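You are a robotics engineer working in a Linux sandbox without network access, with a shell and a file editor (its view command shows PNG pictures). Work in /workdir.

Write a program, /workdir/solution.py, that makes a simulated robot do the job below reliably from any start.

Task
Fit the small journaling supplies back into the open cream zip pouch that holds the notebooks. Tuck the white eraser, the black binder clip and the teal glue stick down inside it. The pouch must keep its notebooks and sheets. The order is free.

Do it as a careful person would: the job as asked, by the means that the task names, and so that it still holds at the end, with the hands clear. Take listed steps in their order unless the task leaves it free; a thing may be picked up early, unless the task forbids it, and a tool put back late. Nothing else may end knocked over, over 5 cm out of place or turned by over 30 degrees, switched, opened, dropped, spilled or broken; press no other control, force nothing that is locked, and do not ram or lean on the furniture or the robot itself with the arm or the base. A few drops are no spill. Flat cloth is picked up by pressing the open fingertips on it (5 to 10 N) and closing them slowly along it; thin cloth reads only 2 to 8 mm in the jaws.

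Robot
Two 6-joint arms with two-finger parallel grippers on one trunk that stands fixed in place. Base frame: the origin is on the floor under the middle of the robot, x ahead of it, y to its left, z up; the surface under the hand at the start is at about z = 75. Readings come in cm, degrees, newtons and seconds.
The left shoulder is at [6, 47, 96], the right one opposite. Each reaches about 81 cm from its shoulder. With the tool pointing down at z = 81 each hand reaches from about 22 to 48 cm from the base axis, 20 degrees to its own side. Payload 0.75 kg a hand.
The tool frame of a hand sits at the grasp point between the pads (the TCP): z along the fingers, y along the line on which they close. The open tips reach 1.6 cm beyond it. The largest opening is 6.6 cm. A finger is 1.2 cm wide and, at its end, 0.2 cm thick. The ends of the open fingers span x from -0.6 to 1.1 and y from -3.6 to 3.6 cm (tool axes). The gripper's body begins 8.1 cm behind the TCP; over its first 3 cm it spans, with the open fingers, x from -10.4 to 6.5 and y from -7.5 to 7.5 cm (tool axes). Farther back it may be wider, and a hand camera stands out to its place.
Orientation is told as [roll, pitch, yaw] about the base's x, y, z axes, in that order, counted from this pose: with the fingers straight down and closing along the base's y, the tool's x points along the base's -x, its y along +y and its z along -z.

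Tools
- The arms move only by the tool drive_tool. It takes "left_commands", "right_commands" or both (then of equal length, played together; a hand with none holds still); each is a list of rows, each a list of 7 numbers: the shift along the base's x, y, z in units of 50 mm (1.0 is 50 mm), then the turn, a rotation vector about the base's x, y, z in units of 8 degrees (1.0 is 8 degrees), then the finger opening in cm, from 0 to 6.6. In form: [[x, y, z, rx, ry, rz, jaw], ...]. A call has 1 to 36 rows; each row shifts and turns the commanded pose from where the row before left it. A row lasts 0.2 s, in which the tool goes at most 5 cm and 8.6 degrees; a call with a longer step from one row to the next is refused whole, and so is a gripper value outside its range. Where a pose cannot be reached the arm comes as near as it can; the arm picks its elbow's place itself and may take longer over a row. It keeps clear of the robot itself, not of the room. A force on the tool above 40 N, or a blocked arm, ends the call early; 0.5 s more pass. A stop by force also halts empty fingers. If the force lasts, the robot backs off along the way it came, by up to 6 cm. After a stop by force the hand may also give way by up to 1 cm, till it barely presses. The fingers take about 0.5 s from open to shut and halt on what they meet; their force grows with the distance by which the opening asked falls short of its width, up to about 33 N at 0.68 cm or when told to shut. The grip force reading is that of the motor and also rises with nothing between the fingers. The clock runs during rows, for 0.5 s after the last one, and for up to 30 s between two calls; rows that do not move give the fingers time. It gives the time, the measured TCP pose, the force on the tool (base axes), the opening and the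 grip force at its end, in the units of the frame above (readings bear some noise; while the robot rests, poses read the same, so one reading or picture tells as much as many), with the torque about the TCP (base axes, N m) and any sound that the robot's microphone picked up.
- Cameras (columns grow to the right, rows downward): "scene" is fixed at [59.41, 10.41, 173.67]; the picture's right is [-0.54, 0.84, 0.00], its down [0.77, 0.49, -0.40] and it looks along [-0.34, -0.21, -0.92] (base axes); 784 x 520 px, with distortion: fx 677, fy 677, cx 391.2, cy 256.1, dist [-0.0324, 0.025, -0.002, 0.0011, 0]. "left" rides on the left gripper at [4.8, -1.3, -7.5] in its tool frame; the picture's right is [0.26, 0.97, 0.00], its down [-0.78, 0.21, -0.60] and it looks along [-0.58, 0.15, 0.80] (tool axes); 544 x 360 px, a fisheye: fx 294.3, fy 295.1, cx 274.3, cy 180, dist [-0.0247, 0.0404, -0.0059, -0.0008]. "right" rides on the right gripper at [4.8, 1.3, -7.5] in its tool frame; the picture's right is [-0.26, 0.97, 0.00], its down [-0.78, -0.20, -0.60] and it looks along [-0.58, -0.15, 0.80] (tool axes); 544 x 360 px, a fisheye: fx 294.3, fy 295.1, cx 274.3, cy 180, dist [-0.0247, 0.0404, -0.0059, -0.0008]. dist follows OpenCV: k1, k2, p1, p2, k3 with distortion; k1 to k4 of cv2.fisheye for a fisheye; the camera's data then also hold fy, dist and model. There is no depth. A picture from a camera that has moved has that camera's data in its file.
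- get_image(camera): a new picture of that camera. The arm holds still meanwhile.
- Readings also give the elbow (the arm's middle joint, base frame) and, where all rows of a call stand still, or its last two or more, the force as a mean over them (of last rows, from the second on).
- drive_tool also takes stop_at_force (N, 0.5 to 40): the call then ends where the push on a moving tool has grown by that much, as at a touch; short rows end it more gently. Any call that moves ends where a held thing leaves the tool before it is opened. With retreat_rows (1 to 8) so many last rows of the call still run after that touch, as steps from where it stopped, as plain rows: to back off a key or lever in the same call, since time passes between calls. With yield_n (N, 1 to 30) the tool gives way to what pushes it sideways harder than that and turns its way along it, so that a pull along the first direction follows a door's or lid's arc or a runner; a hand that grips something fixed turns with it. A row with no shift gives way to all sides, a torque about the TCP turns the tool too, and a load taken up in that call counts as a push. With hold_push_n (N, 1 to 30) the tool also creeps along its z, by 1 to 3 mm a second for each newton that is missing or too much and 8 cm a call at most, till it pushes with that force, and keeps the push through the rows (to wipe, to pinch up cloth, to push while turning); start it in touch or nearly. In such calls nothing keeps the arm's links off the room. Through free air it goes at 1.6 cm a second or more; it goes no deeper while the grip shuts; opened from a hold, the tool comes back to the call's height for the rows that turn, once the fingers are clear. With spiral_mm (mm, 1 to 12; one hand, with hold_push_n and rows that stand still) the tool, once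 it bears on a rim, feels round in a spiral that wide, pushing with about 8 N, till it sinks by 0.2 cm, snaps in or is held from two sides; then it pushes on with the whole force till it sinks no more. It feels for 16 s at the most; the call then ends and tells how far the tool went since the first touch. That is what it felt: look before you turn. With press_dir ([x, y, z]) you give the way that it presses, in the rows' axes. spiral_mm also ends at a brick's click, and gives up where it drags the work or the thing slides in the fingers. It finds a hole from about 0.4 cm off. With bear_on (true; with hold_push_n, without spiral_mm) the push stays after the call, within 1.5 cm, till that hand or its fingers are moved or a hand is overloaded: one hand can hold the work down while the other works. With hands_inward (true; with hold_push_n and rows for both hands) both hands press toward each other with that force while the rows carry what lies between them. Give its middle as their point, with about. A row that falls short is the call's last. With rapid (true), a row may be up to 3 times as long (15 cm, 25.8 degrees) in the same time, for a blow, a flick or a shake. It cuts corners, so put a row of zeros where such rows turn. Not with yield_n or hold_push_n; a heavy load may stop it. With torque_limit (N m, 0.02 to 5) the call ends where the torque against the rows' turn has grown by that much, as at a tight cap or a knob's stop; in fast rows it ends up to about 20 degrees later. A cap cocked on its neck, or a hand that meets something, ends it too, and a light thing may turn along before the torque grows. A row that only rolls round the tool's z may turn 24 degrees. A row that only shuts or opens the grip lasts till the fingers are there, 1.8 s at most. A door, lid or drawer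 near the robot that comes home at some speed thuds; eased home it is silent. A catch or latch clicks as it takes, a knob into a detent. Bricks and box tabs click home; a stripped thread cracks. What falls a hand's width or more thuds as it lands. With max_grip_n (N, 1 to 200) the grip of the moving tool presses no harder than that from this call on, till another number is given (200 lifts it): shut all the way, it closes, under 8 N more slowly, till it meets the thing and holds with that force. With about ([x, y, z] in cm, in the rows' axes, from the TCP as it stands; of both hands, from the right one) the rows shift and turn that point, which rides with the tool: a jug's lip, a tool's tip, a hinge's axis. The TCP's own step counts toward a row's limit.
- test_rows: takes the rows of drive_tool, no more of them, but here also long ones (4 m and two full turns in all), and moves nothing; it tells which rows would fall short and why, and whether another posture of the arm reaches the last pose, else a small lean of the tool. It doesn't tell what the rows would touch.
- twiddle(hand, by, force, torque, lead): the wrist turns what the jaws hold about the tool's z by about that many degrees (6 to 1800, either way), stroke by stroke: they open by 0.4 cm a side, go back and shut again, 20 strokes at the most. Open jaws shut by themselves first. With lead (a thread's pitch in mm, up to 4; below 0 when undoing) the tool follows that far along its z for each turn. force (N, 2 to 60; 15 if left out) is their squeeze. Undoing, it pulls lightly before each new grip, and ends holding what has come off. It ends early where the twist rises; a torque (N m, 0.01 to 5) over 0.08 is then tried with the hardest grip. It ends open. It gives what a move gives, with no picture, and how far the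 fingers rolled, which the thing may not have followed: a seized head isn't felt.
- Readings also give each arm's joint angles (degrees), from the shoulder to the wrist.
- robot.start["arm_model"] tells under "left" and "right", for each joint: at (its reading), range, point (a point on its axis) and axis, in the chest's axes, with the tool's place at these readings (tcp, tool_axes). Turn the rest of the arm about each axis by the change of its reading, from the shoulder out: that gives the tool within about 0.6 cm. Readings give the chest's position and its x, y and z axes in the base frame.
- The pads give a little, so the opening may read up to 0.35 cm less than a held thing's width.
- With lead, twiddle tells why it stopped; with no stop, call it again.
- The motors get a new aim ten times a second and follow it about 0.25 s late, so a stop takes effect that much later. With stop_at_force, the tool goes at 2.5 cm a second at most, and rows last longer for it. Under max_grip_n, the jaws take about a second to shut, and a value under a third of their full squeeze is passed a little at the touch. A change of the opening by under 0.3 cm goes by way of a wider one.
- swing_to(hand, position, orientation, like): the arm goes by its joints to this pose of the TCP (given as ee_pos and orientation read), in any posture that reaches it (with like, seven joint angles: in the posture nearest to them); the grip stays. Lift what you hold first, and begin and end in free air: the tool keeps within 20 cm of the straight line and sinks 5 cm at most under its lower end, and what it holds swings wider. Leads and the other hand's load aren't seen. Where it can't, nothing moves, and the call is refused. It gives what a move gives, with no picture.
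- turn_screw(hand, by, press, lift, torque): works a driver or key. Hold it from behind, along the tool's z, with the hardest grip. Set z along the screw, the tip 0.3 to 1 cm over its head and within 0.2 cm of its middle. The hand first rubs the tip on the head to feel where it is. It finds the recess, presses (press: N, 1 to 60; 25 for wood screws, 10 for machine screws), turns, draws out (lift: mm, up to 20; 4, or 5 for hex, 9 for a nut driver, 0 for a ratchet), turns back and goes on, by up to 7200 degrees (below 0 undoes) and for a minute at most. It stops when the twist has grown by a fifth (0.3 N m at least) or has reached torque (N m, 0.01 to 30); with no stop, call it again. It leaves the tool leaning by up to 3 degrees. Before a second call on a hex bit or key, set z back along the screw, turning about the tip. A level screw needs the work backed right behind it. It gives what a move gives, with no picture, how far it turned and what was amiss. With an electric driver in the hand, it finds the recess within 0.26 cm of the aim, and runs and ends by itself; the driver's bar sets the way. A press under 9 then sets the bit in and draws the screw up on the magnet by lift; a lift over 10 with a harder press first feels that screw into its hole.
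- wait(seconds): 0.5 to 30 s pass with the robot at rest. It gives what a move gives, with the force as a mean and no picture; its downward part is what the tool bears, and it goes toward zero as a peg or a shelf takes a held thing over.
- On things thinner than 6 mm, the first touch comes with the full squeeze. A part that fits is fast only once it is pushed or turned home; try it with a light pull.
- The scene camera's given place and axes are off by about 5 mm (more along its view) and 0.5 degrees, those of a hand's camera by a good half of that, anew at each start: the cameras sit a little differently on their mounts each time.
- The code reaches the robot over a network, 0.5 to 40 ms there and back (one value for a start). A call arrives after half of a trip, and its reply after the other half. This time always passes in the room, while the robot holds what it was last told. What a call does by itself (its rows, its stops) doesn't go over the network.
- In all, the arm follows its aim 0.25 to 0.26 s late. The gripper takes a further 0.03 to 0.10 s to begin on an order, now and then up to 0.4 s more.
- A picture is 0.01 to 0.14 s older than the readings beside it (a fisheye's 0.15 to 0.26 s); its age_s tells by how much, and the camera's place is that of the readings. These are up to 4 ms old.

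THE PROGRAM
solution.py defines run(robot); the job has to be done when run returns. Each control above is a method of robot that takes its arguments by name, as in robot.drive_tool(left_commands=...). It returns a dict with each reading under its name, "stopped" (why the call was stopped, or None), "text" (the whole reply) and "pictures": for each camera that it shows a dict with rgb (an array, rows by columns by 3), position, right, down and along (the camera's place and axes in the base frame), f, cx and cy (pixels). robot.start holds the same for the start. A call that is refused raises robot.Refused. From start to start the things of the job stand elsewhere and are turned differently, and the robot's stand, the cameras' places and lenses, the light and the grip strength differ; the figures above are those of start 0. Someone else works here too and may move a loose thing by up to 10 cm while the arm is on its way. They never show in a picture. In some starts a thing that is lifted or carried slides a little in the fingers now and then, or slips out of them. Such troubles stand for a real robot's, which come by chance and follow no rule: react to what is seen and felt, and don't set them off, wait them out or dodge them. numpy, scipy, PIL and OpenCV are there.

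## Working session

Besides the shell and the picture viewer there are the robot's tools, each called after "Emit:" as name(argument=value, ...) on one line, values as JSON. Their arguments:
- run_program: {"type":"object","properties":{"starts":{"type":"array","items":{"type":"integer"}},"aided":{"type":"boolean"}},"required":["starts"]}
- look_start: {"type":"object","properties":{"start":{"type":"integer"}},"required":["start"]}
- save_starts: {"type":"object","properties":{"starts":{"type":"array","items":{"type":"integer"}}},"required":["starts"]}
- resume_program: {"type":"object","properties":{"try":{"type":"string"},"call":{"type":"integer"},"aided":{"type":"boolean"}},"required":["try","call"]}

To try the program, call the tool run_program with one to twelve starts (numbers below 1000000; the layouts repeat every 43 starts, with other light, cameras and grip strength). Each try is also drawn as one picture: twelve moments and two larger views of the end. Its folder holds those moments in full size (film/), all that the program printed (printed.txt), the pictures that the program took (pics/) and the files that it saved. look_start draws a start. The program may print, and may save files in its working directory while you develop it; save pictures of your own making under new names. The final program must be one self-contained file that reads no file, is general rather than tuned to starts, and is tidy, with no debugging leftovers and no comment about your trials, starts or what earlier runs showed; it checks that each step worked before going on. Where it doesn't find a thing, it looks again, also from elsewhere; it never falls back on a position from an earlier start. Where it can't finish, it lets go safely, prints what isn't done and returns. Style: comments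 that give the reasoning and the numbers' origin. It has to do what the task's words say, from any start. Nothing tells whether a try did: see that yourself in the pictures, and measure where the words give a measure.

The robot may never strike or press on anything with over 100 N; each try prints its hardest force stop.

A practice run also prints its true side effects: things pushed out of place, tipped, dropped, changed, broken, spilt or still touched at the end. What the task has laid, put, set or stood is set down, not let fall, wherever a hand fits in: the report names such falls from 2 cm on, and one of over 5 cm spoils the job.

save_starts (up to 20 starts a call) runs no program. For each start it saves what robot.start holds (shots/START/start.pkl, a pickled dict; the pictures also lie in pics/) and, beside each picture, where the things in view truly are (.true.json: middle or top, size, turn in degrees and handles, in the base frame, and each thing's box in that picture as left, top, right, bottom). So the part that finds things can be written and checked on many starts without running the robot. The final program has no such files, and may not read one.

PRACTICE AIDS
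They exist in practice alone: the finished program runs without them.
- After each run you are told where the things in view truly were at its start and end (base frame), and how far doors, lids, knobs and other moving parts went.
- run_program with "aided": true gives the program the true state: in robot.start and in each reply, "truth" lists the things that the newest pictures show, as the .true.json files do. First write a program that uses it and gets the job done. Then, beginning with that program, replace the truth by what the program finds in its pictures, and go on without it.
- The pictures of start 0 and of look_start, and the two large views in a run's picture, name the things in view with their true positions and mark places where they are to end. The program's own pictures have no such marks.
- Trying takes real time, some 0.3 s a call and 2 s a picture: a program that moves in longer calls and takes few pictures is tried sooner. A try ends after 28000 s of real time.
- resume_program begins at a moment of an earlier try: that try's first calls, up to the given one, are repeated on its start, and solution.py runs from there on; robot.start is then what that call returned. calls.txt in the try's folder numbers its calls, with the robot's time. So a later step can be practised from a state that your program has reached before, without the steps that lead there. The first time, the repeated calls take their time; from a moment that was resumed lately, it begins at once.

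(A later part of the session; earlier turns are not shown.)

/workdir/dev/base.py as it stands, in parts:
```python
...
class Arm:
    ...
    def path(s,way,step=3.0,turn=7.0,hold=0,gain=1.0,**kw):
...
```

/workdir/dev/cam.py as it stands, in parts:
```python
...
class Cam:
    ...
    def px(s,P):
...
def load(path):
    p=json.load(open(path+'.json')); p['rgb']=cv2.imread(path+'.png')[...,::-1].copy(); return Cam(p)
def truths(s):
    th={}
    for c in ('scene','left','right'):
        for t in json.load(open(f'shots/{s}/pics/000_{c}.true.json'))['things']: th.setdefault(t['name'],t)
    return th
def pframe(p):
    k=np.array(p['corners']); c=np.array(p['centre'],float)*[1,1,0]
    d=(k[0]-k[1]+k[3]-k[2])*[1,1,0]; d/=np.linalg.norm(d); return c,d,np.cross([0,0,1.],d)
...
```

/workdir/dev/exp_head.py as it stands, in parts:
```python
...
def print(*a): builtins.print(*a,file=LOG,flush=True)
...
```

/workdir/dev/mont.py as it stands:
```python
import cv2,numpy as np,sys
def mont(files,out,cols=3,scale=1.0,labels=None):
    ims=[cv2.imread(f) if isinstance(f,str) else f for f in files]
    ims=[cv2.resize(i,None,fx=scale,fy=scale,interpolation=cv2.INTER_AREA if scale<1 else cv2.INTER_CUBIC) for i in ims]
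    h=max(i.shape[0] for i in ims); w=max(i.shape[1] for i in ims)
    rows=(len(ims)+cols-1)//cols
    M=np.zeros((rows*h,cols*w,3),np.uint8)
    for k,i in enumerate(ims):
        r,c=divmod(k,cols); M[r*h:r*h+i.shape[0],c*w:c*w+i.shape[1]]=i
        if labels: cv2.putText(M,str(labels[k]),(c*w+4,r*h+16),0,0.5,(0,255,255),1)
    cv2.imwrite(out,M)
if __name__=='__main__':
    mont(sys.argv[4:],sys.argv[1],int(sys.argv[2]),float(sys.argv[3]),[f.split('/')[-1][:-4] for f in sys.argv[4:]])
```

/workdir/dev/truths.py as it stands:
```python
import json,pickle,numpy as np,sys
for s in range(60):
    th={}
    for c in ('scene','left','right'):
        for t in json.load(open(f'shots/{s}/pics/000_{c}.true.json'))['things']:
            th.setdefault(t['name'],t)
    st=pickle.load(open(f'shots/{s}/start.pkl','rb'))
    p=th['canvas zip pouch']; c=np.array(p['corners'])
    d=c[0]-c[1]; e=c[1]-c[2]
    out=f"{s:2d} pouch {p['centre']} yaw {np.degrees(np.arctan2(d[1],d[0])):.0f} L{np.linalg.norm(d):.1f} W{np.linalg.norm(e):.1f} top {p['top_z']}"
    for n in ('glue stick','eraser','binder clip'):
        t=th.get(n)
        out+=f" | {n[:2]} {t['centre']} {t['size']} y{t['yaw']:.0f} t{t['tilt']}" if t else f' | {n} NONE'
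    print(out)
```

View /workdir/shots/0/pics/000_scene.png

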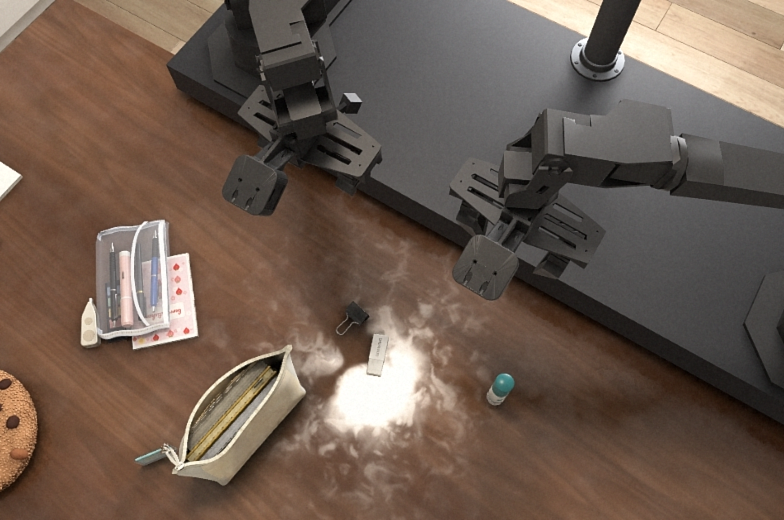

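```bash
cd /workdir && ls runs/017_start14 runs/017_start14/pics | head -60; cat runs/017_start14/log.txt; python dev/truths.py | head -44 | cut -c1-230
```

```text
runs/017_start14:
calls.txt
film
film.png
log.txt
pics
printed.txt
solution.py

runs/017_start14/pics:
000_left.json
000_left.png
000_right.json
000_right.png
000_scene.json
000_scene.png
004_scene.json
004_scene.png
005_scene.json
005_scene.png
009_left.json
009_left.png
011_left.json
011_left.png
013_left.json
013_left.png
015_left.json
015_left.png
018_left.json
018_left.png
019_scene.json
019_scene.png
022_left.json
022_left.png
026_left.json
026_left.png
032_left.json
032_left.png
033_scene.json
033_scene.png
036_scene.json
036_scene.png
037_left.json
037_left.png
038_scene.json
038_scene.png
043_right.json
043_right.png
046_right.json
046_right.png
048_right.json
048_right.png
050_scene.json
050_scene.png
053_right.json
053_right.png
055_right.json
055_right.png
059_right.json
059_right.png
R+
take glue stick left gap 2.08 18.4
glue stick left 60 50 [ 43.  43.  50.  27.  43. 144.] -161.0 1 [90.9, 100.6]
off 0.4 9.0
(-5.5, 0.2, 87) [ 0.3 -0.1  0.3] Fz -3.6  gl -5.2,0.2,92.2 t2 [87.3, 97.1] | ca 0.0,0.0,80.8 t 87.8 |
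(-8.7, 0.2, 79) [-0.1  0.2  0. ] Fz 3.8  gl -8.8,0.3,83.8 t2 [78.9, 88.7] | ca -0.2,-0.0,80.6 t 87.7 |
END  gl -8.4,0.1,81.0 t0 [76.2, 85.9] | ca -0.2,0.1,80.7 t 87.7 | 37.4
moved
take binder clip right gap 3.1 60.4
binder clip right 86 50 [ 31.  32.  77.  51.  45. 104.] 165.0 92 [90.0, 95.6]
off -1.5 5.8
(0, 0, 87.3) [-0.1  0.1  0. ] Fz -2.9  gl -8.4,0.1,81.0 t0 [76.2, 85.9] | bi -0.1,-0.0,89.9 t91 [87.1, 92.6] | ca -0.2,0.1,80.7 t 87.7 |
 (0,2.45,86.7) lag0.0 bi u0.2 v2.4 z89.3 t90 | kr-2.6 gr-1.5 ye-0.0 wh1.6
 (0,2.45,84.0) lag-0.3 bi u-0.3 v2.4 z86.3 t91 | kr-2.6 gr-1.5 ye-0.0 wh1.6 bl2.5
 (0,2.65,83) lag0.4 bi u0.2 v2.9 z86.0 t91 | kr-2.6 gr-1.5 ye-0.0 wh1.6 bl2.5
 (0,2.84,82.2) lag-0.3 bi u-0.3 v2.7 z84.5 t90 | kr-2.6 gr-1.5 ye-0.0 wh1.6 bl2.5
 (0,3.10,81.4) lag0.4 bi u0.3 v3.4 z84.4 t91 | kr-2.6 gr-1.5 ye-0.0 wh1.6 bl2.6
END  bi 1.0,2.9,77.6 t80 [74.5, 80.7] | gl -8.4,0.1,81.0 t0 [76.2, 85.9] | ca -0.1,0.2,80.6 t 87.7 | 86.8
bi u1.0 v2.9 z77.6 t80 | kr-2.7 gr-1.5 ye-0.0 wh1.5
take eraser right gap 2.08 97.2
eraser right 86 50 [ 31.  32.  76.  51.  46. 105.] -74.0 98 [89.3, 95.8]
off -1.8 6.8
(-3.2, 0, 87.3) [ 0.1 -0.  -0.1] Fz -1.1  gl -8.3,0.4,81.0 t5 [76.0, 86.0] | er -3.2,-0.0,90.4 t98 [87.2, 93.7] | bi 1.0,3.0,77.6 t80 [74.5, 80.7] | ca -0.1,0.2,80.6 t 87.7 |
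 (-3.2,3.05,86.7) lag-0.1 bi u1.0 v3.0 z77.6 t79 | er u-3.1 v3.0 z89.7 t98 | kr-2.6 gr-1.5 ye-0.0 wh1.6
 (-3.2,3.05,84.0) lag-0.3 bi u0.8 v2.9 z77.4 t79 | er u-3.4 v3.0 z86.8 t98 | kr-2.6 gr-1.5 ye-0.0 wh1.5 bl2.4
 (-3.2,3.06,83) lag0.3 bi u0.8 v2.9 z77.4 t79 | er u-3.0 v3.2 z86.4 t99 | kr-2.6 gr-1.5 ye-0.0 wh1.5 bl2.4
 (-3.2,3.08,82.2) lag-0.2 bi u0.8 v2.9 z77.4 t80 | er u-3.2 v3.0 z85.1 t98 | kr-2.9 gr-1.6 ye-0.2 wh1.4 bl2.2
 (-3.2,3.10,81.4) lag0.3 bi u0.8 v2.9 z77.4 t79 | er u-3.1 v3.2 z84.8 t99 | kr-2.7 gr-1.5 ye-0.0 wh1.5 bl2.4
END  bi 1.1,2.9,76.8 t85 [74.3, 79.4] | er -3.0,3.1,78.6 t91 [75.3, 81.8] | gl -8.4,0.4,81.0 t5 [76.0, 86.0] | ca -0.2,0.3,80.6 t 87.7 | 119.7
bi u1.1 v2.9 z76.8 t85 | er u-3.0 v3.1 z78.6 t91 | kr-2.6 gr-1.5 ye-0.0 wh1.5
 0 pouch [57.1, -15.5, 80.8] yaw -8 L16.8 W6.4 top 87.8 | gl [35.1, 12.5, 79.8] [2.5, 2.4, 9.7] y152 t0 | er [39.0, -5.3, 75.6] [6.2, 2.2, 1.2] y21 t0 | bi [36.7, -11.7, 75.8] [3.2, 5.3, 1.7] y-101 t0
 1 pouch [67.1, -5.5, 80.8] yaw -8 L16.8 W6.4 top 87.8 | gl [31.9, 11.5, 79.8] [2.5, 2.4, 9.7] y-37 t0 | er [22.1, 4.1, 75.6] [6.2, 2.2, 1.2] y-95 t0 | bi [39.3, -12.8, 75.8] [3.2, 5.3, 1.7] y17 t0
 2 pouch [62.1, -0.5, 80.8] yaw -8 L16.8 W6.4 top 87.8 | gl [36.6, 18.6, 79.8] [2.5, 2.4, 9.7] y124 t0 | er [22.7, 17.5, 75.6] [6.2, 2.2, 1.2] y-91 t0 | bi [30.1, -13.0, 75.8] [3.2, 5.3, 1.7] y-140 t0
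 3 pouch [57.1, -5.5, 80.8] yaw -8 L16.8 W6.4 top 87.8 | gl [34.6, 3.3, 79.8] [2.5, 2.4, 9.7] y26 t0 | er [32.2, -20.8, 75.6] [6.2, 2.2, 1.2] y-65 t0 | bi [35.0, -42.1, 75.8] [3.2, 5.3, 1.7] y72 t0
 4 pouch [57.1, -5.5, 80.8] yaw -8 L16.8 W6.4 top 87.8 | gl [20.8, 18.6, 79.8] [2.5, 2.4, 9.7] y-147 t0 | er [23.3, 6.3, 75.6] [6.2, 2.2, 1.2] y97 t0 | bi [42.2, 1.5, 75.8] [3.2, 5.3, 1.7] y16 t0
 5 pouch [67.1, -15.5, 80.8] yaw -8 L16.8 W6.4 top 87.8 | gl [44.6, 7.0, 79.8] [2.5, 2.4, 9.7] y-7 t0 | er [40.4, -6.0, 75.6] [6.2, 2.2, 1.2] y68 t0 | bi [25.3, -25.8, 75.8] [3.2, 5.3, 1.7] y146 t0
 6 pouch [57.1, -5.5, 80.8] yaw -8 L16.8 W6.4 top 87.8 | gl [30.6, 29.3, 79.8] [2.5, 2.4, 9.7] y20 t0 | er [41.6, -2.5, 75.6] [6.2, 2.2, 1.2] y123 t0 | bi [42.0, -13.4, 75.8] [3.2, 5.3, 1.7] y58 t0
 7 pouch [62.1, -0.5, 80.8] yaw -8 L16.8 W6.4 top 87.8 | gl [29.7, 17.6, 79.8] [2.5, 2.4, 9.7] y120 t0 | er [39.2, 2.4, 75.6] [6.2, 2.2, 1.2] y-164 t0 | bi [29.6, -21.2, 75.8] [3.2, 5.3, 1.7] y25 t0
 8 pouch [62.1, -0.5, 80.8] yaw -8 L16.8 W6.4 top 87.8 | gl [33.9, 27.0, 79.8] [2.5, 2.4, 9.7] y112 t0 | er [27.1, 2.6, 75.6] [6.2, 2.2, 1.2] y-158 t0 | bi [29.1, -14.8, 75.8] [3.2, 5.3, 1.7] y-37 t0
 9 pouch [57.1, -0.5, 80.8] yaw -8 L16.8 W6.4 top 87.8 | gl [33.7, 13.7, 79.8] [2.5, 2.4, 9.7] y144 t0 | er [24.8, 11.2, 75.6] [6.2, 2.2, 1.2] y82 t0 | bi [32.6, -22.7, 75.8] [3.2, 5.3, 1.7] y-9 t0
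10 pouch [57.1, -0.5, 80.8] yaw -8 L16.8 W6.4 top 87.8 | gl [41.9, 12.3, 79.8] [2.5, 2.4, 9.7] y-122 t0 | er [44.1, -10.4, 75.6] [6.2, 2.2, 1.2] y90 t0 | bi [40.5, -2.9, 75.8] [3.2, 5.3, 1.7] y103 t0
11 pouch [62.1, -0.5, 80.8] yaw -8 L16.8 W6.4 top 87.8 | gl [37.8, 35.1, 79.8] [2.5, 2.4, 9.7] y-127 t0 | er [31.5, -2.1, 75.6] [6.2, 2.2, 1.2] y-128 t0 | bi [23.5, 7.0, 75.8] [3.2, 5.3, 1.7] y-79 t0
12 pouch [62.1, -0.5, 80.8] yaw -8 L16.8 W6.4 top 87.8 | gl [43.1, 10.9, 79.8] [2.5, 2.4, 9.7] y-156 t0 | er [33.4, 7.8, 75.6] [6.2, 2.2, 1.2] y-64 t0 | bi [21.8, -13.8, 75.8] [3.2, 5.3, 1.7] y155 t0
13 pouch [62.1, -5.5, 80.8] yaw -8 L16.8 W6.4 top 87.8 | gl [40.0, 12.5, 79.8] [2.5, 2.4, 9.7] y-4 t0 | er [37.4, -28.1, 75.6] [6.2, 2.2, 1.2] y-41 t0 | bi [27.0, -27.3, 75.8] [3.2, 5.3, 1.7] y-53 t0
14 pouch [57.1, -5.5, 80.8] yaw -8 L16.8 W6.4 top 87.8 | gl [30.0, 20.8, 79.8] [2.5, 2.4, 9.7] y-174 t0 | er [36.3, -0.7, 75.6] [6.2, 2.2, 1.2] y-151 t0 | bi [31.4, -25.8, 75.8] [3.2, 5.3, 1.7] y80 t0
15 pouch [62.1, -0.5, 80.8] yaw -8 L16.8 W6.4 top 87.8 | gl [48.4, 8.3, 79.8] [2.5, 2.4, 9.7] y-70 t0 | er [34.3, -6.3, 75.6] [6.2, 2.2, 1.2] y-84 t0 | bi [37.8, -26.5, 75.8] [3.2, 5.3, 1.7] y29 t0
16 pouch [57.1, -0.5, 80.8] yaw -8 L16.8 W6.4 top 87.8 | gl [47.3, 22.1, 79.8] [2.5, 2.4, 9.7] y-55 t0 | er [31.5, 8.3, 75.6] [6.2, 2.2, 1.2] y-106 t0 | bi [32.7, -11.9, 75.8] [3.2, 5.3, 1.7] y-43 t0
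17 pouch [62.1, -0.5, 80.8] yaw -8 L16.8 W6.4 top 87.8 | gl [39.7, 17.1, 79.8] [2.5, 2.4, 9.7] y-39 t0 | er [37.2, -2.1, 75.6] [6.2, 2.2, 1.2] y135 t0 | bi [22.8, -21.2, 75.8] [3.2, 5.3, 1.7] y-75 t0
18 pouch [62.1, -0.5, 80.8] yaw -8 L16.8 W6.4 top 87.8 | gl [51.7, 25.0, 79.8] [2.5, 2.4, 9.7] y134 t0 | er [27.0, 17.4, 75.6] [6.2, 2.2, 1.2] y-27 t0 | bi [36.7, -15.1, 75.8] [3.2, 5.3, 1.7] y-159 t0
19 pouch [62.1, 4.5, 80.8] yaw -8 L16.8 W6.4 top 87.8 | gl [46.4, 13.8, 79.8] [2.5, 2.4, 9.7] y-53 t0 | er [35.0, 5.4, 75.6] [6.2, 2.2, 1.2] y-125 t0 | bi [24.5, 1.0, 75.8] [3.2, 5.3, 1.7] y-47 t0
20 pouch [62.1, -0.5, 80.8] yaw -8 L16.8 W6.4 top 87.8 | gl [40.3, 28.9, 79.8] [2.5, 2.4, 9.7] y26 t0 | er [35.2, 19.2, 75.6] [6.2, 2.2, 1.2] y-87 t0 | bi [48.2, -9.7, 75.8] [3.2, 5.3, 1.7] y-69 t0
21 pouch [67.1, -5.5, 80.8] yaw -8 L16.8 W6.4 top 87.8 | gl [37.3, 15.2, 79.8] [2.5, 2.4, 9.7] y60 t0 | er [32.3, -14.4, 75.6] [6.2, 2.2, 1.2] y112 t0 | bi [24.8, -28.6, 75.8] [3.2, 5.3, 1.7] y118 t0
22 pouch [57.1, -5.5, 80.8] yaw -8 L16.8 W6.4 top 87.8 | gl [26.8, 17.7, 79.8] [2.5, 2.4, 9.7] y-149 t0 | er [38.0, -8.5, 75.6] [6.2, 2.2, 1.2] y-121 t0 | bi [27.7, 5.2, 75.8] [3.2, 5.3, 1.7] y131 t0
23 pouch [62.1, -5.5, 80.8] yaw -8 L16.8 W6.4 top 87.8 | gl [29.5, 16.4, 79.8] [2.5, 2.4, 9.7] y59 t0 | er [41.9, 20.7, 75.6] [6.2, 2.2, 1.2] y-15 t0 | bi [29.9, -8.9, 75.8] [3.2, 5.3, 1.7] y13 t0
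24 pouch [62.1, -5.5, 80.8] yaw -8 L16.8 W6.4 top 87.8 | gl [35.7, 8.4, 79.8] [2.5, 2.4, 9.7] y36 t0 | er [32.3, 1.4, 75.6] [6.2, 2.2, 1.2] y-104 t0 | bi [44.1, -11.7, 75.8] [3.2, 5.3, 1.7] y9 t0
25 pouch [62.1, 4.5, 80.8] yaw -8 L16.8 W6.4 top 87.8 | gl [31.1, 30.0, 79.8] [2.5, 2.4, 9.7] y138 t0 | er [46.7, 18.6, 75.6] [6.2, 2.2, 1.2] y-79 t0 | bi [25.5, 8.2, 75.8] [3.2, 5.3, 1.7] y-179 t0
26 pouch [58.4, 29.4, 80.8] yaw 37 L17.0 W6.4 top 87.8 | gl [36.1, 26.6, 79.8] [2.5, 2.4, 9.7] y-1 t0 | er [32.5, 1.8, 75.6] [6.2, 2.2, 1.2] y-135 t0 | bi [57.2, -16.8, 75.8] [3.2, 5.3, 1.7] y76 t0
27 pouch [62.1, -0.5, 80.8] yaw -8 L16.8 W6.4 top 87.8 | gl [51.4, 9.5, 79.8] [2.5, 2.4, 9.7] y-78 t0 | er [41.4, 5.2, 75.6] [6.2, 2.2, 1.2] y84 t0 | bi [46.1, -6.5, 75.8] [3.2, 5.3, 1.7] y-31 t0
28 pouch [57.1, 4.5, 80.8] yaw -8 L16.8 W6.4 top 87.8 | gl [44.3, 38.4, 79.8] [2.5, 2.4, 9.7] y-56 t0 | er [24.3, 8.4, 75.6] [6.2, 2.2, 1.2] y-148 t0 | bi [37.3, -3.4, 75.8] [3.2, 5.3, 1.7] y101 t0
29 pouch [67.1, -5.5, 80.8] yaw -8 L16.8 W6.4 top 87.8 | gl [30.6, 19.3, 79.8] [2.5, 2.4, 9.7] y56 t0 | er [32.9, -11.4, 75.6] [6.2, 2.2, 1.2] y-108 t0 | bi [26.5, -22.4, 75.8] [3.2, 5.3, 1.7] y-142 t0
30 pouch [62.1, -0.5, 80.8] yaw -8 L16.8 W6.4 top 87.8 | gl [51.5, 23.2, 79.8] [2.5, 2.4, 9.7] y-30 t0 | er [26.2, 8.4, 75.6] [6.2, 2.2, 1.2] y34 t0 | bi [25.2, -9.6, 75.8] [3.2, 5.3, 1.7] y72 t0
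31 pouch [57.1, -5.5, 80.8] yaw -8 L16.8 W6.4 top 87.8 | gl [45.3, 9.8, 79.8] [2.5, 2.4, 9.7] y69 t0 | er [43.3, -8.3, 75.6] [6.2, 2.2, 1.2] y-151 t0 | bi [34.3, -27.1, 75.8] [3.2, 5.3, 1.7] y114 t0
32 pouch [67.1, -5.5, 80.8] yaw -8 L16.8 W6.4 top 87.8 | gl [44.9, -1.5, 79.8] [2.5, 2.4, 9.7] y-78 t0 | er [46.0, -8.8, 75.6] [6.2, 2.2, 1.2] y-175 t0 | bi [31.2, -23.1, 75.8] [3.2, 5.3, 1.7] y178 t0
33 pouch [67.1, -15.5, 80.8] yaw -8 L16.8 W6.4 top 87.8 | gl [49.3, 8.5, 79.8] [2.5, 2.4, 9.7] y-167 t0 | er [32.5, -3.9, 75.6] [6.2, 2.2, 1.2] y-86 t0 | bi [30.6, -16.7, 75.8] [3.2, 5.3, 1.7] y-89 t0
34 pouch [57.1, -5.5, 80.8] yaw -8 L16.8 W6.4 top 87.8 | gl [39.8, 21.0, 79.8] [2.5, 2.4, 9.7] y19 t0 | er [37.2, 14.0, 75.6] [6.2, 2.2, 1.2] y176 t0 | bi [24.5, -17.0, 75.8] [3.2, 5.3, 1.7] y147 t0
35 pouch [58.4, 36.5, 80.8] yaw 37 L16.9 W6.4 top 87.8 | gl [35.6, 26.0, 79.8] [2.5, 2.4, 9.7] y131 t0 | er [29.8, 5.7, 75.6] [6.2, 2.2, 1.2] y-100 t0 | bi [47.2, 9.2, 75.8] [3.2, 5.3, 1.7] y-132 t0
36 pouch [62.1, 4.5, 80.8] yaw -8 L16.8 W6.4 top 87.8 | gl [47.5, 27.8, 79.8] [2.5, 2.4, 9.7] y-164 t0 | er [39.5, 15.0, 75.6] [6.2, 2.2, 1.2] y-111 t0 | bi [27.5, -4.5, 75.8] [3.2, 5.3, 1.7] y172 t0
37 pouch [62.1, -5.5, 80.8] yaw -8 L16.8 W6.4 top 87.8 | gl [57.6, 13.2, 79.8] [2.5, 2.4, 9.7] y-160 t0 | er [39.5, -1.3, 75.6] [6.2, 2.2, 1.2] y-93 t0 | bi [38.2, -23.4, 75.8] [3.2, 5.3, 1.7] y-36 t0
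38 pouch [67.1, -5.5, 80.8] yaw -8 L16.8 W6.4 top 87.8 | gl [46.1, 30.2, 79.8] [2.5, 2.4, 9.7] y-106 t0 | er [47.2, 13.6, 75.6] [6.2, 2.2, 1.2] y-5 t0 | bi [30.9, -9.1, 75.8] [3.2, 5.3, 1.7] y9 t0
39 pouch [62.1, -0.5, 80.8] yaw -8 L16.8 W6.4 top 87.8 | gl [43.3, 26.3, 79.8] [2.5, 2.4, 9.7] y-136 t0 | er [39.8, 4.2, 75.6] [6.2, 2.2, 1.2] y-177 t0 | bi [45.2, -7.6, 75.8] [3.2, 5.3, 1.7] y86 t0
40 pouch [67.1, -5.5, 80.8] yaw -8 L16.8 W6.4 top 87.8 | gl [23.6, 10.3, 79.8] [2.5, 2.4, 9.7] y41 t0 | er [34.0, 3.1, 75.6] [6.2, 2.2, 1.2] y-118 t0 | bi [34.2, -25.4, 75.8] [3.2, 5.3, 1.7] y65 t0
41 pouch [40.8, 47.1, 80.8] yaw 37 L16.9 W6.4 top 87.8 | gl [24.1, 27.8, 79.8] [2.5, 2.4, 9.7] y51 t0 | er [23.9, 10.9, 75.6] [6.2, 2.2, 1.2] y-172 t0 | bi [53.0, 0.1, 75.8] [3.2, 5.3, 1.7] y-4 t0
42 pouch [57.1, -5.5, 80.8] yaw -8 L16.8 W6.4 top 87.8 | gl [42.7, 21.6, 79.8] [2.5, 2.4, 9.7] y-51 t0 | er [30.9, -5.4, 75.6] [6.2, 2.2, 1.2] y53 t0 | bi [20.7, -11.7, 75.8] [3.2, 5.3, 1.7] y127 t0
43 pouch [57.1, -15.5, 80.8] yaw -8 L16.8 W6.4 top 87.8 | gl [35.1, 12.5, 79.8] [2.5, 2.4, 9.7] y152 t0 | er [39.0, -5.3, 75.6] [6.2, 2.2, 1.2] y21 t0 | bi [36.7, -11.7, 75.8] [3.2, 5.3, 1.7] y-101 t0
```

```bash
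cd /workdir && python - <<'E'
import sys; sys.path.insert(0,'dev')
from mont import mont
import glob
f=[x for x in sorted(glob.glob('runs/017_start14/pics/*.png')) if 'scene' not in x and '/000' not in x]
print([x.split('/')[-1] for x in f])
pick=[f[i] for i in (0,1,3,5,6,8,9,10,13,15,16,17)]
mont(pick,'view/m.png',3,0.9,[x.split('/')[-1] for x in pick])
import json
from cam import *
from collections import defaultdict
D=defaultdict(list)
for s in range(43):
    T=truths(s); c,u,v=pframe(T['canvas zip pouch'])
    for n,t in T.items():
        q=np.array(t['centre'])-c; D[n].append([q@u,q@v,t['centre'][0],t['centre'][1],t['centre'][2]+0,*t.get('size',[0,0,0])[:3]])
for n,L in D.items():
    L=np.array(L); print(f'{n:24s}',len(L),'u',L[:,0].min().round(),L[:,0].max().round(),'v',L[:,1].min().round(),L[:,1].max().round(),'x',L[:,2].min(),L[:,2].max(),'y',L[:,3].min(),L[:,3].max(),'z',L[0,4],L[0,5:])
E
```

```text
['009_left.png', '011_left.png', '013_left.png', '015_left.png', '018_left.png', '022_left.png', '026_left.png', '032_left.png', '037_left.png', '043_right.png', '046_right.png', '048_right.png', '053_right.png', '055_right.png', '059_right.png', '061_right.png', '063_right.png', '069_right.png', '072_right.png', '076_right.png', '078_right.png', '080_right.png', '083_right.png', '085_right.png', '089_right.png', '090_right.png', '095_right.png', '097_right.png', '099_right.png', '101_right.png', '104_right.png', '109_right.png', '112_right.png', '115_right.png', '118_right.png', '120_right.png', '122_right.png', '124_right.png', '129_right.png', '130_right.png']
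glue stick               43 u -45.0 -7.0 v -5.0 33.0 x 20.8 57.6 y -1.5 38.4 z 79.8 [2.5 2.4 9.7]
canvas zip pouch         43 u 0.0 0.0 v 0.0 0.0 x 40.8 67.1 y -15.5 47.1 z 80.8 [0. 0. 0.]
eraser                   43 u -46.0 -12.0 v -26.0 23.0 x 22.1 47.2 y -28.1 20.7 z 75.6 [6.2 2.2 1.2]
binder clip              43 u -40.0 -13.0 v -45.0 7.0 x 20.7 57.2 y -42.1 9.2 z 75.8 [3.2 5.3 1.7]
sticker sheet            34 u -1.0 -0.0 v -3.0 -2.0 x 41.9 66.3 y -18.0 44.8 z 80.7 [0. 0. 0.]
kraft card               33 u -0.0 -0.0 v -3.0 -3.0 x 42.3 66.6 y -18.2 44.9 z 80.7 [0. 0. 0.]
grey notebook            34 u 0.0 0.0 v -1.0 -1.0 x 41.8 67.0 y -17.0 46.0 z 80.2 [10.3 14.4  1.5]
grey notebook cover      32 u 0.0 0.0 v -1.0 -1.0 x 41.2 67.2 y -16.2 46.7 z 80.3 [0. 0. 0.]
yellow notebook cover    27 u 1.0 1.0 v 1.0 1.0 x 40.8 67.8 y -14.9 48.0 z 80.7 [0. 0. 0.]
yellow notebook          28 u 1.0 1.0 v -0.0 0.0 x 41.3 67.7 y -15.6 47.5 z 80.8 [11.4 15.6  1. ]
white memo book          20 u 0.0 1.0 v 2.0 2.0 x 40.2 67.9 y -14.0 48.7 z 80.3 [10.4 14.6  1.1]
white memo book cover    23 u 0.0 1.0 v 2.0 2.0 x 39.8 68.0 y -13.3 49.2 z 80.4 [0. 0. 0.]
black sticker album cover 13 u 0.0 0.0 v 3.0 3.0 x 39.4 67.9 y -12.8 49.6 z 80.0 [0. 0. 0.]
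black sticker album      12 u 0.0 0.0 v 2.0 3.0 x 39.6 67.9 y -13.1 49.4 z 79.9 [ 9.6 12.8  0.3]
zip pull                 3 u 9.0 9.0 v -1.0 -1.0 x 48.6 66.3 y -17.8 51.6 z 87.7 [0. 0. 0.]
pen                      36 u -7.0 -7.0 v -28.0 -28.0 x 46.0 56.0 y -42.1 -22.1 z 76.0 [14.2  1.2  1. ]
index card               1 u -26.0 -26.0 v 64.0 64.0 x 39.8 39.8 y 61.0 61.0 z 75.0 [0. 0. 0.]
chipboard card           1 u -9.0 -9.0 v 53.0 53.0 x 55.0 55.0 y 48.0 48.0 z 75.1 [12.7  7.6  0.2]
sketch pad               1 u -15.0 -15.0 v 68.0 68.0 x 51.0 51.0 y 64.0 64.0 z 75.4 [10.5 14.8  0.9]
rubber stamp             1 u 6.0 6.0 v 52.0 52.0 x 69.5 69.5 y 45.0 45.0 z 78.9 [6.2 3.1 7.8]
ink pad                  1 u 6.0 6.0 v 63.0 63.0 x 71.0 71.0 y 56.5 56.5 z 75.8 [11.  14.4  1.6]
mesh pen pouch           17 u -5.0 -5.0 v -29.0 -29.0 x 48.2 58.2 y -43.5 -23.5 z 76.5 [0. 0. 0.]
brush pen                17 u -5.0 -5.0 v -28.0 -28.0 x 48.7 58.7 y -42.7 -22.7 z 76.1 [12.8  1.3  1. ]
highlighter              10 u -2.0 -2.0 v -29.0 -29.0 x 50.9 60.9 y -43.7 -28.7 z 76.5 [12.2  1.7  1.7]
pink sticker book cover  26 u -5.0 -5.0 v -24.0 -24.0 x 49.4 59.4 y -38.4 -18.4 z 75.5 [0. 0. 0.]
pink sticker book        26 u -5.0 -5.0 v -24.0 -24.0 x 49.3 59.3 y -38.3 -18.3 z 75.2 [ 9.8 14.   0.4]
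pouch zip slider         1 u 9.0 9.0 v 0.0 0.0 x 66.3 66.3 y -1.4 -1.4 z 87.5 [1.1 0.9 0.5]
page flag dispenser      4 u 1.0 1.0 v -28.0 -28.0 x 59.4 64.4 y -33.3 -28.3 z 75.3 [ 2.8 10.   0.6]
correction tape          1 u 5.0 5.0 v -29.0 -29.0 x 62.9 62.9 y -30.1 -30.1 z 75.8 [7.7 2.5 1.5]
```

View /workdir/view/m.png

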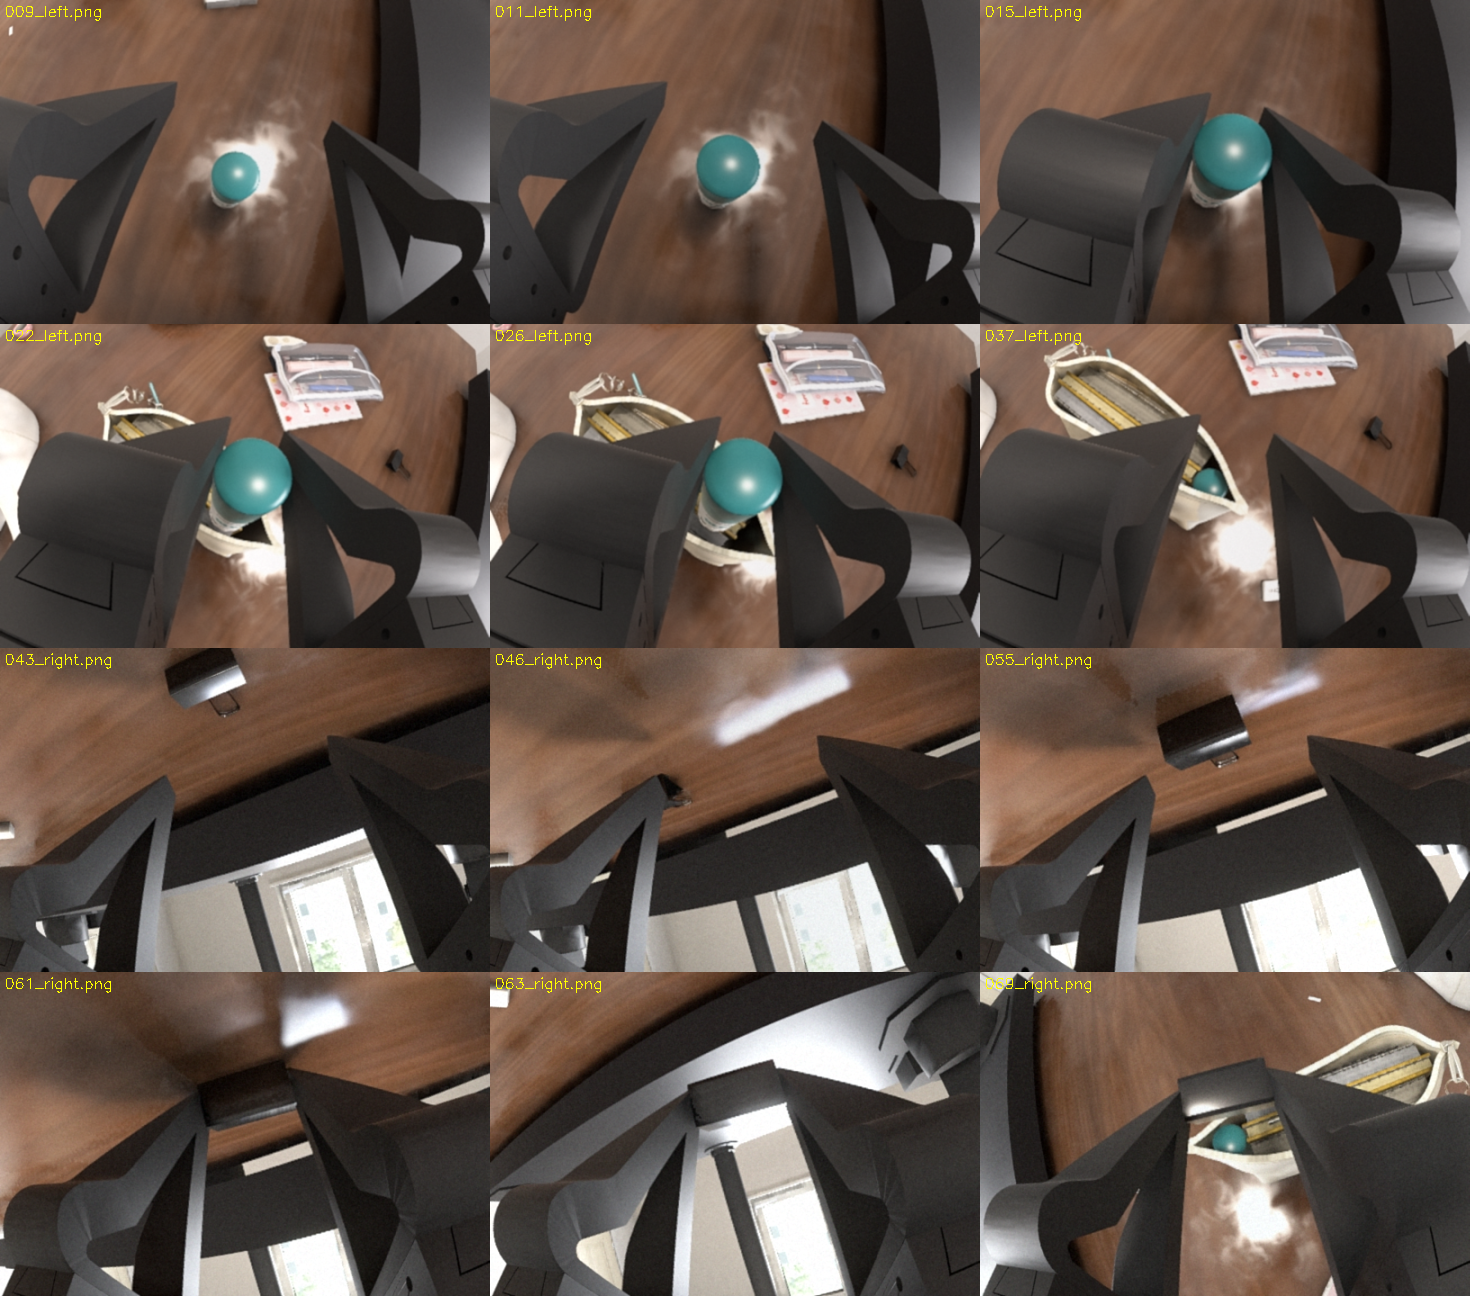

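```bash
cd /workdir && cat > dev/index.py <<'E'
"index the hand pictures of the earlier aided runs by what they were taken for"
import sys,glob,json,pickle,numpy as np
sys.path.insert(0,'/workdir/dev')
from cam import *
out=[]
for d in sorted(glob.glob('/workdir/runs/01[2-7]*')):
    s=int(d.split('start')[-1]); T=truths(s)
    for f in sorted(glob.glob(d+'/pics/*.json')):
        if 'scene' in f or '/000_' in f: continue
        p=json.load(open(f)); c=np.array(p['position']); a=np.array(p['along'])
        for n in ('glue stick','eraser','binder clip','canvas zip pouch'):
            q=np.array(T[n]['centre'])-c; dist=np.linalg.norm(q)
            if dist<(30 if n[0]=='c' else 24) and q@a/dist>.78: out.append((f[:-5],s,n,round(dist,1),round(c[2],1),round(a[2],2)))
pickle.dump(out,open('/workdir/dev/index.pkl','wb'))
from collections import Counter
print(Counter((o[2],o[5]>-.5) for o in out))
E
python dev/index.py; cat runs/017_start14/pics/043_right.json | tr -d '\n ' | cut -c1-600; python - <<'E'
import sys,pickle; sys.path.insert(0,'/workdir/dev')
from mont import mont
import cv2
I=pickle.load(open('/workdir/dev/index.pkl','rb'))
seen={}
for f,s,n,d,z,a in I:
    if a>-.5 and 81<z<83.5 and n[0] in 'eb': seen.setdefault((n,s),f)
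k=sorted(seen); print(k)
mont([cv2.imread(seen[x]+'.png')[:200,120:424][::-1,::-1] for x in k],'/workdir/view/m.png',5,1.0,[str(x[1]) for x in k])
E
```

```text
Counter({('canvas zip pouch', np.False_): 559, ('eraser', np.True_): 106, ('glue stick', np.False_): 103, ('binder clip', np.True_): 78, ('eraser', np.False_): 34, ('binder clip', np.False_): 27, ('canvas zip pouch', np.True_): 12, ('glue stick', np.True_): 5})
{"position":[41.73,-28.98,84.78],"right":[-0.3504,-0.9211,0.1694],"down":[-0.1731,0.2415,0.9549],"along":[-0.9204,0.3052,-0.2441],"f":294.3,"cx":274.3,"cy":180.0,"fy":295.1,"dist":[-0.0247,0.0404,-0.0059,-0.0008],"model":"fisheye","age_s":0.244}
[('binder clip', 3), ('binder clip', 7), ('binder clip', 9), ('binder clip', 12), ('binder clip', 14), ('binder clip', 25), ('binder clip', 28), ('binder clip', 31), ('binder clip', 35), ('binder clip', 42), ('binder clip', 57), ('eraser', 3), ('eraser', 7), ('eraser', 9), ('eraser', 12), ('eraser', 14), ('eraser', 22), ('eraser', 25), ('eraser', 28), ('eraser', 31), ('eraser', 35), ('eraser', 42), ('eraser', 57)]
```

View /workdir/view/m.png

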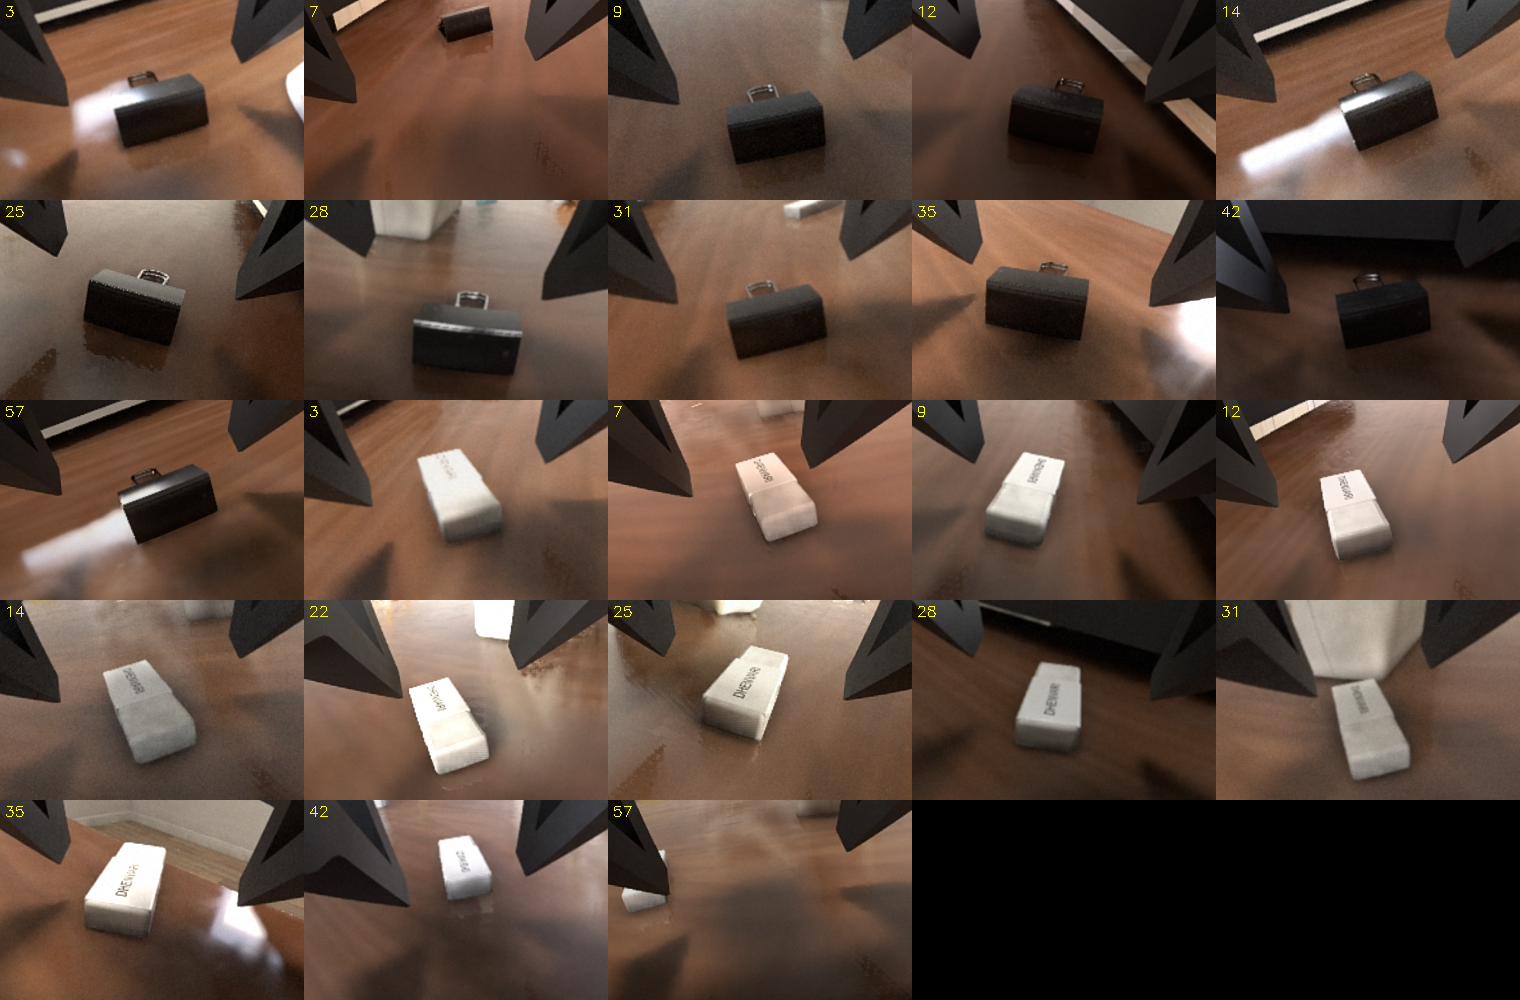

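```bash
cd /workdir && python - <<'E'
import sys,pickle,glob,json; sys.path.insert(0,'/workdir/dev')
from mont import mont
from cam import *
ims=[];lab=[]
def crop(c,p,size,out=300):
    a,b=c.px(p); k=c.f[0]/np.linalg.norm(c.c-p)*size/out
    return cv2.warpAffine(c.rgb[...,::-1],np.array([[k,0,a-out/2*k],[0,k,b-out/2*k]]),(out,out),flags=cv2.INTER_CUBIC|cv2.WARP_INVERSE_MAP)
C=[];Gl=[]
for d in sorted(glob.glob('runs/01[2-7]*')):
    s=int(d.split('start')[-1]); T=truths(s)
    for f in sorted(glob.glob(d+'/pics/*.json')):
        if 'scene' in f: continue
        c=Cam(json.load(open(f)))
        for n,L in (('binder clip',C),('glue stick',Gl)):
            p=np.array(T[n]['centre']); q=p-c.c; dist=np.linalg.norm(q); u=c.px(p)
            if 20<u[0]<520 and 20<u[1]<130 and q@c.M[2]>0 and dist<32:
                h=np.radians(T[n]['yaw']); side=abs(q[0]*np.cos(h)+q[1]*np.sin(h))/dist if n[0]=='b' else np.hypot(*q[:2])/dist
                L.append((side*20/dist,f[:-5],p,s))
for L,size,k in ((C,11,10),(Gl,16,5)):
    seen=set()
    for sc,f,p,s in sorted(L,key=lambda t:-t[0]):
        if f.split('/')[1] in seen: continue
        seen.add(f.split('/')[1]); ims.append(crop(load(f),p,size)); lab.append(f[5:].replace('/pics',''))
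        if len(seen)==k: break
mont(ims,'view/m.png',5,1,lab)
E
```

```text
(no output)
```

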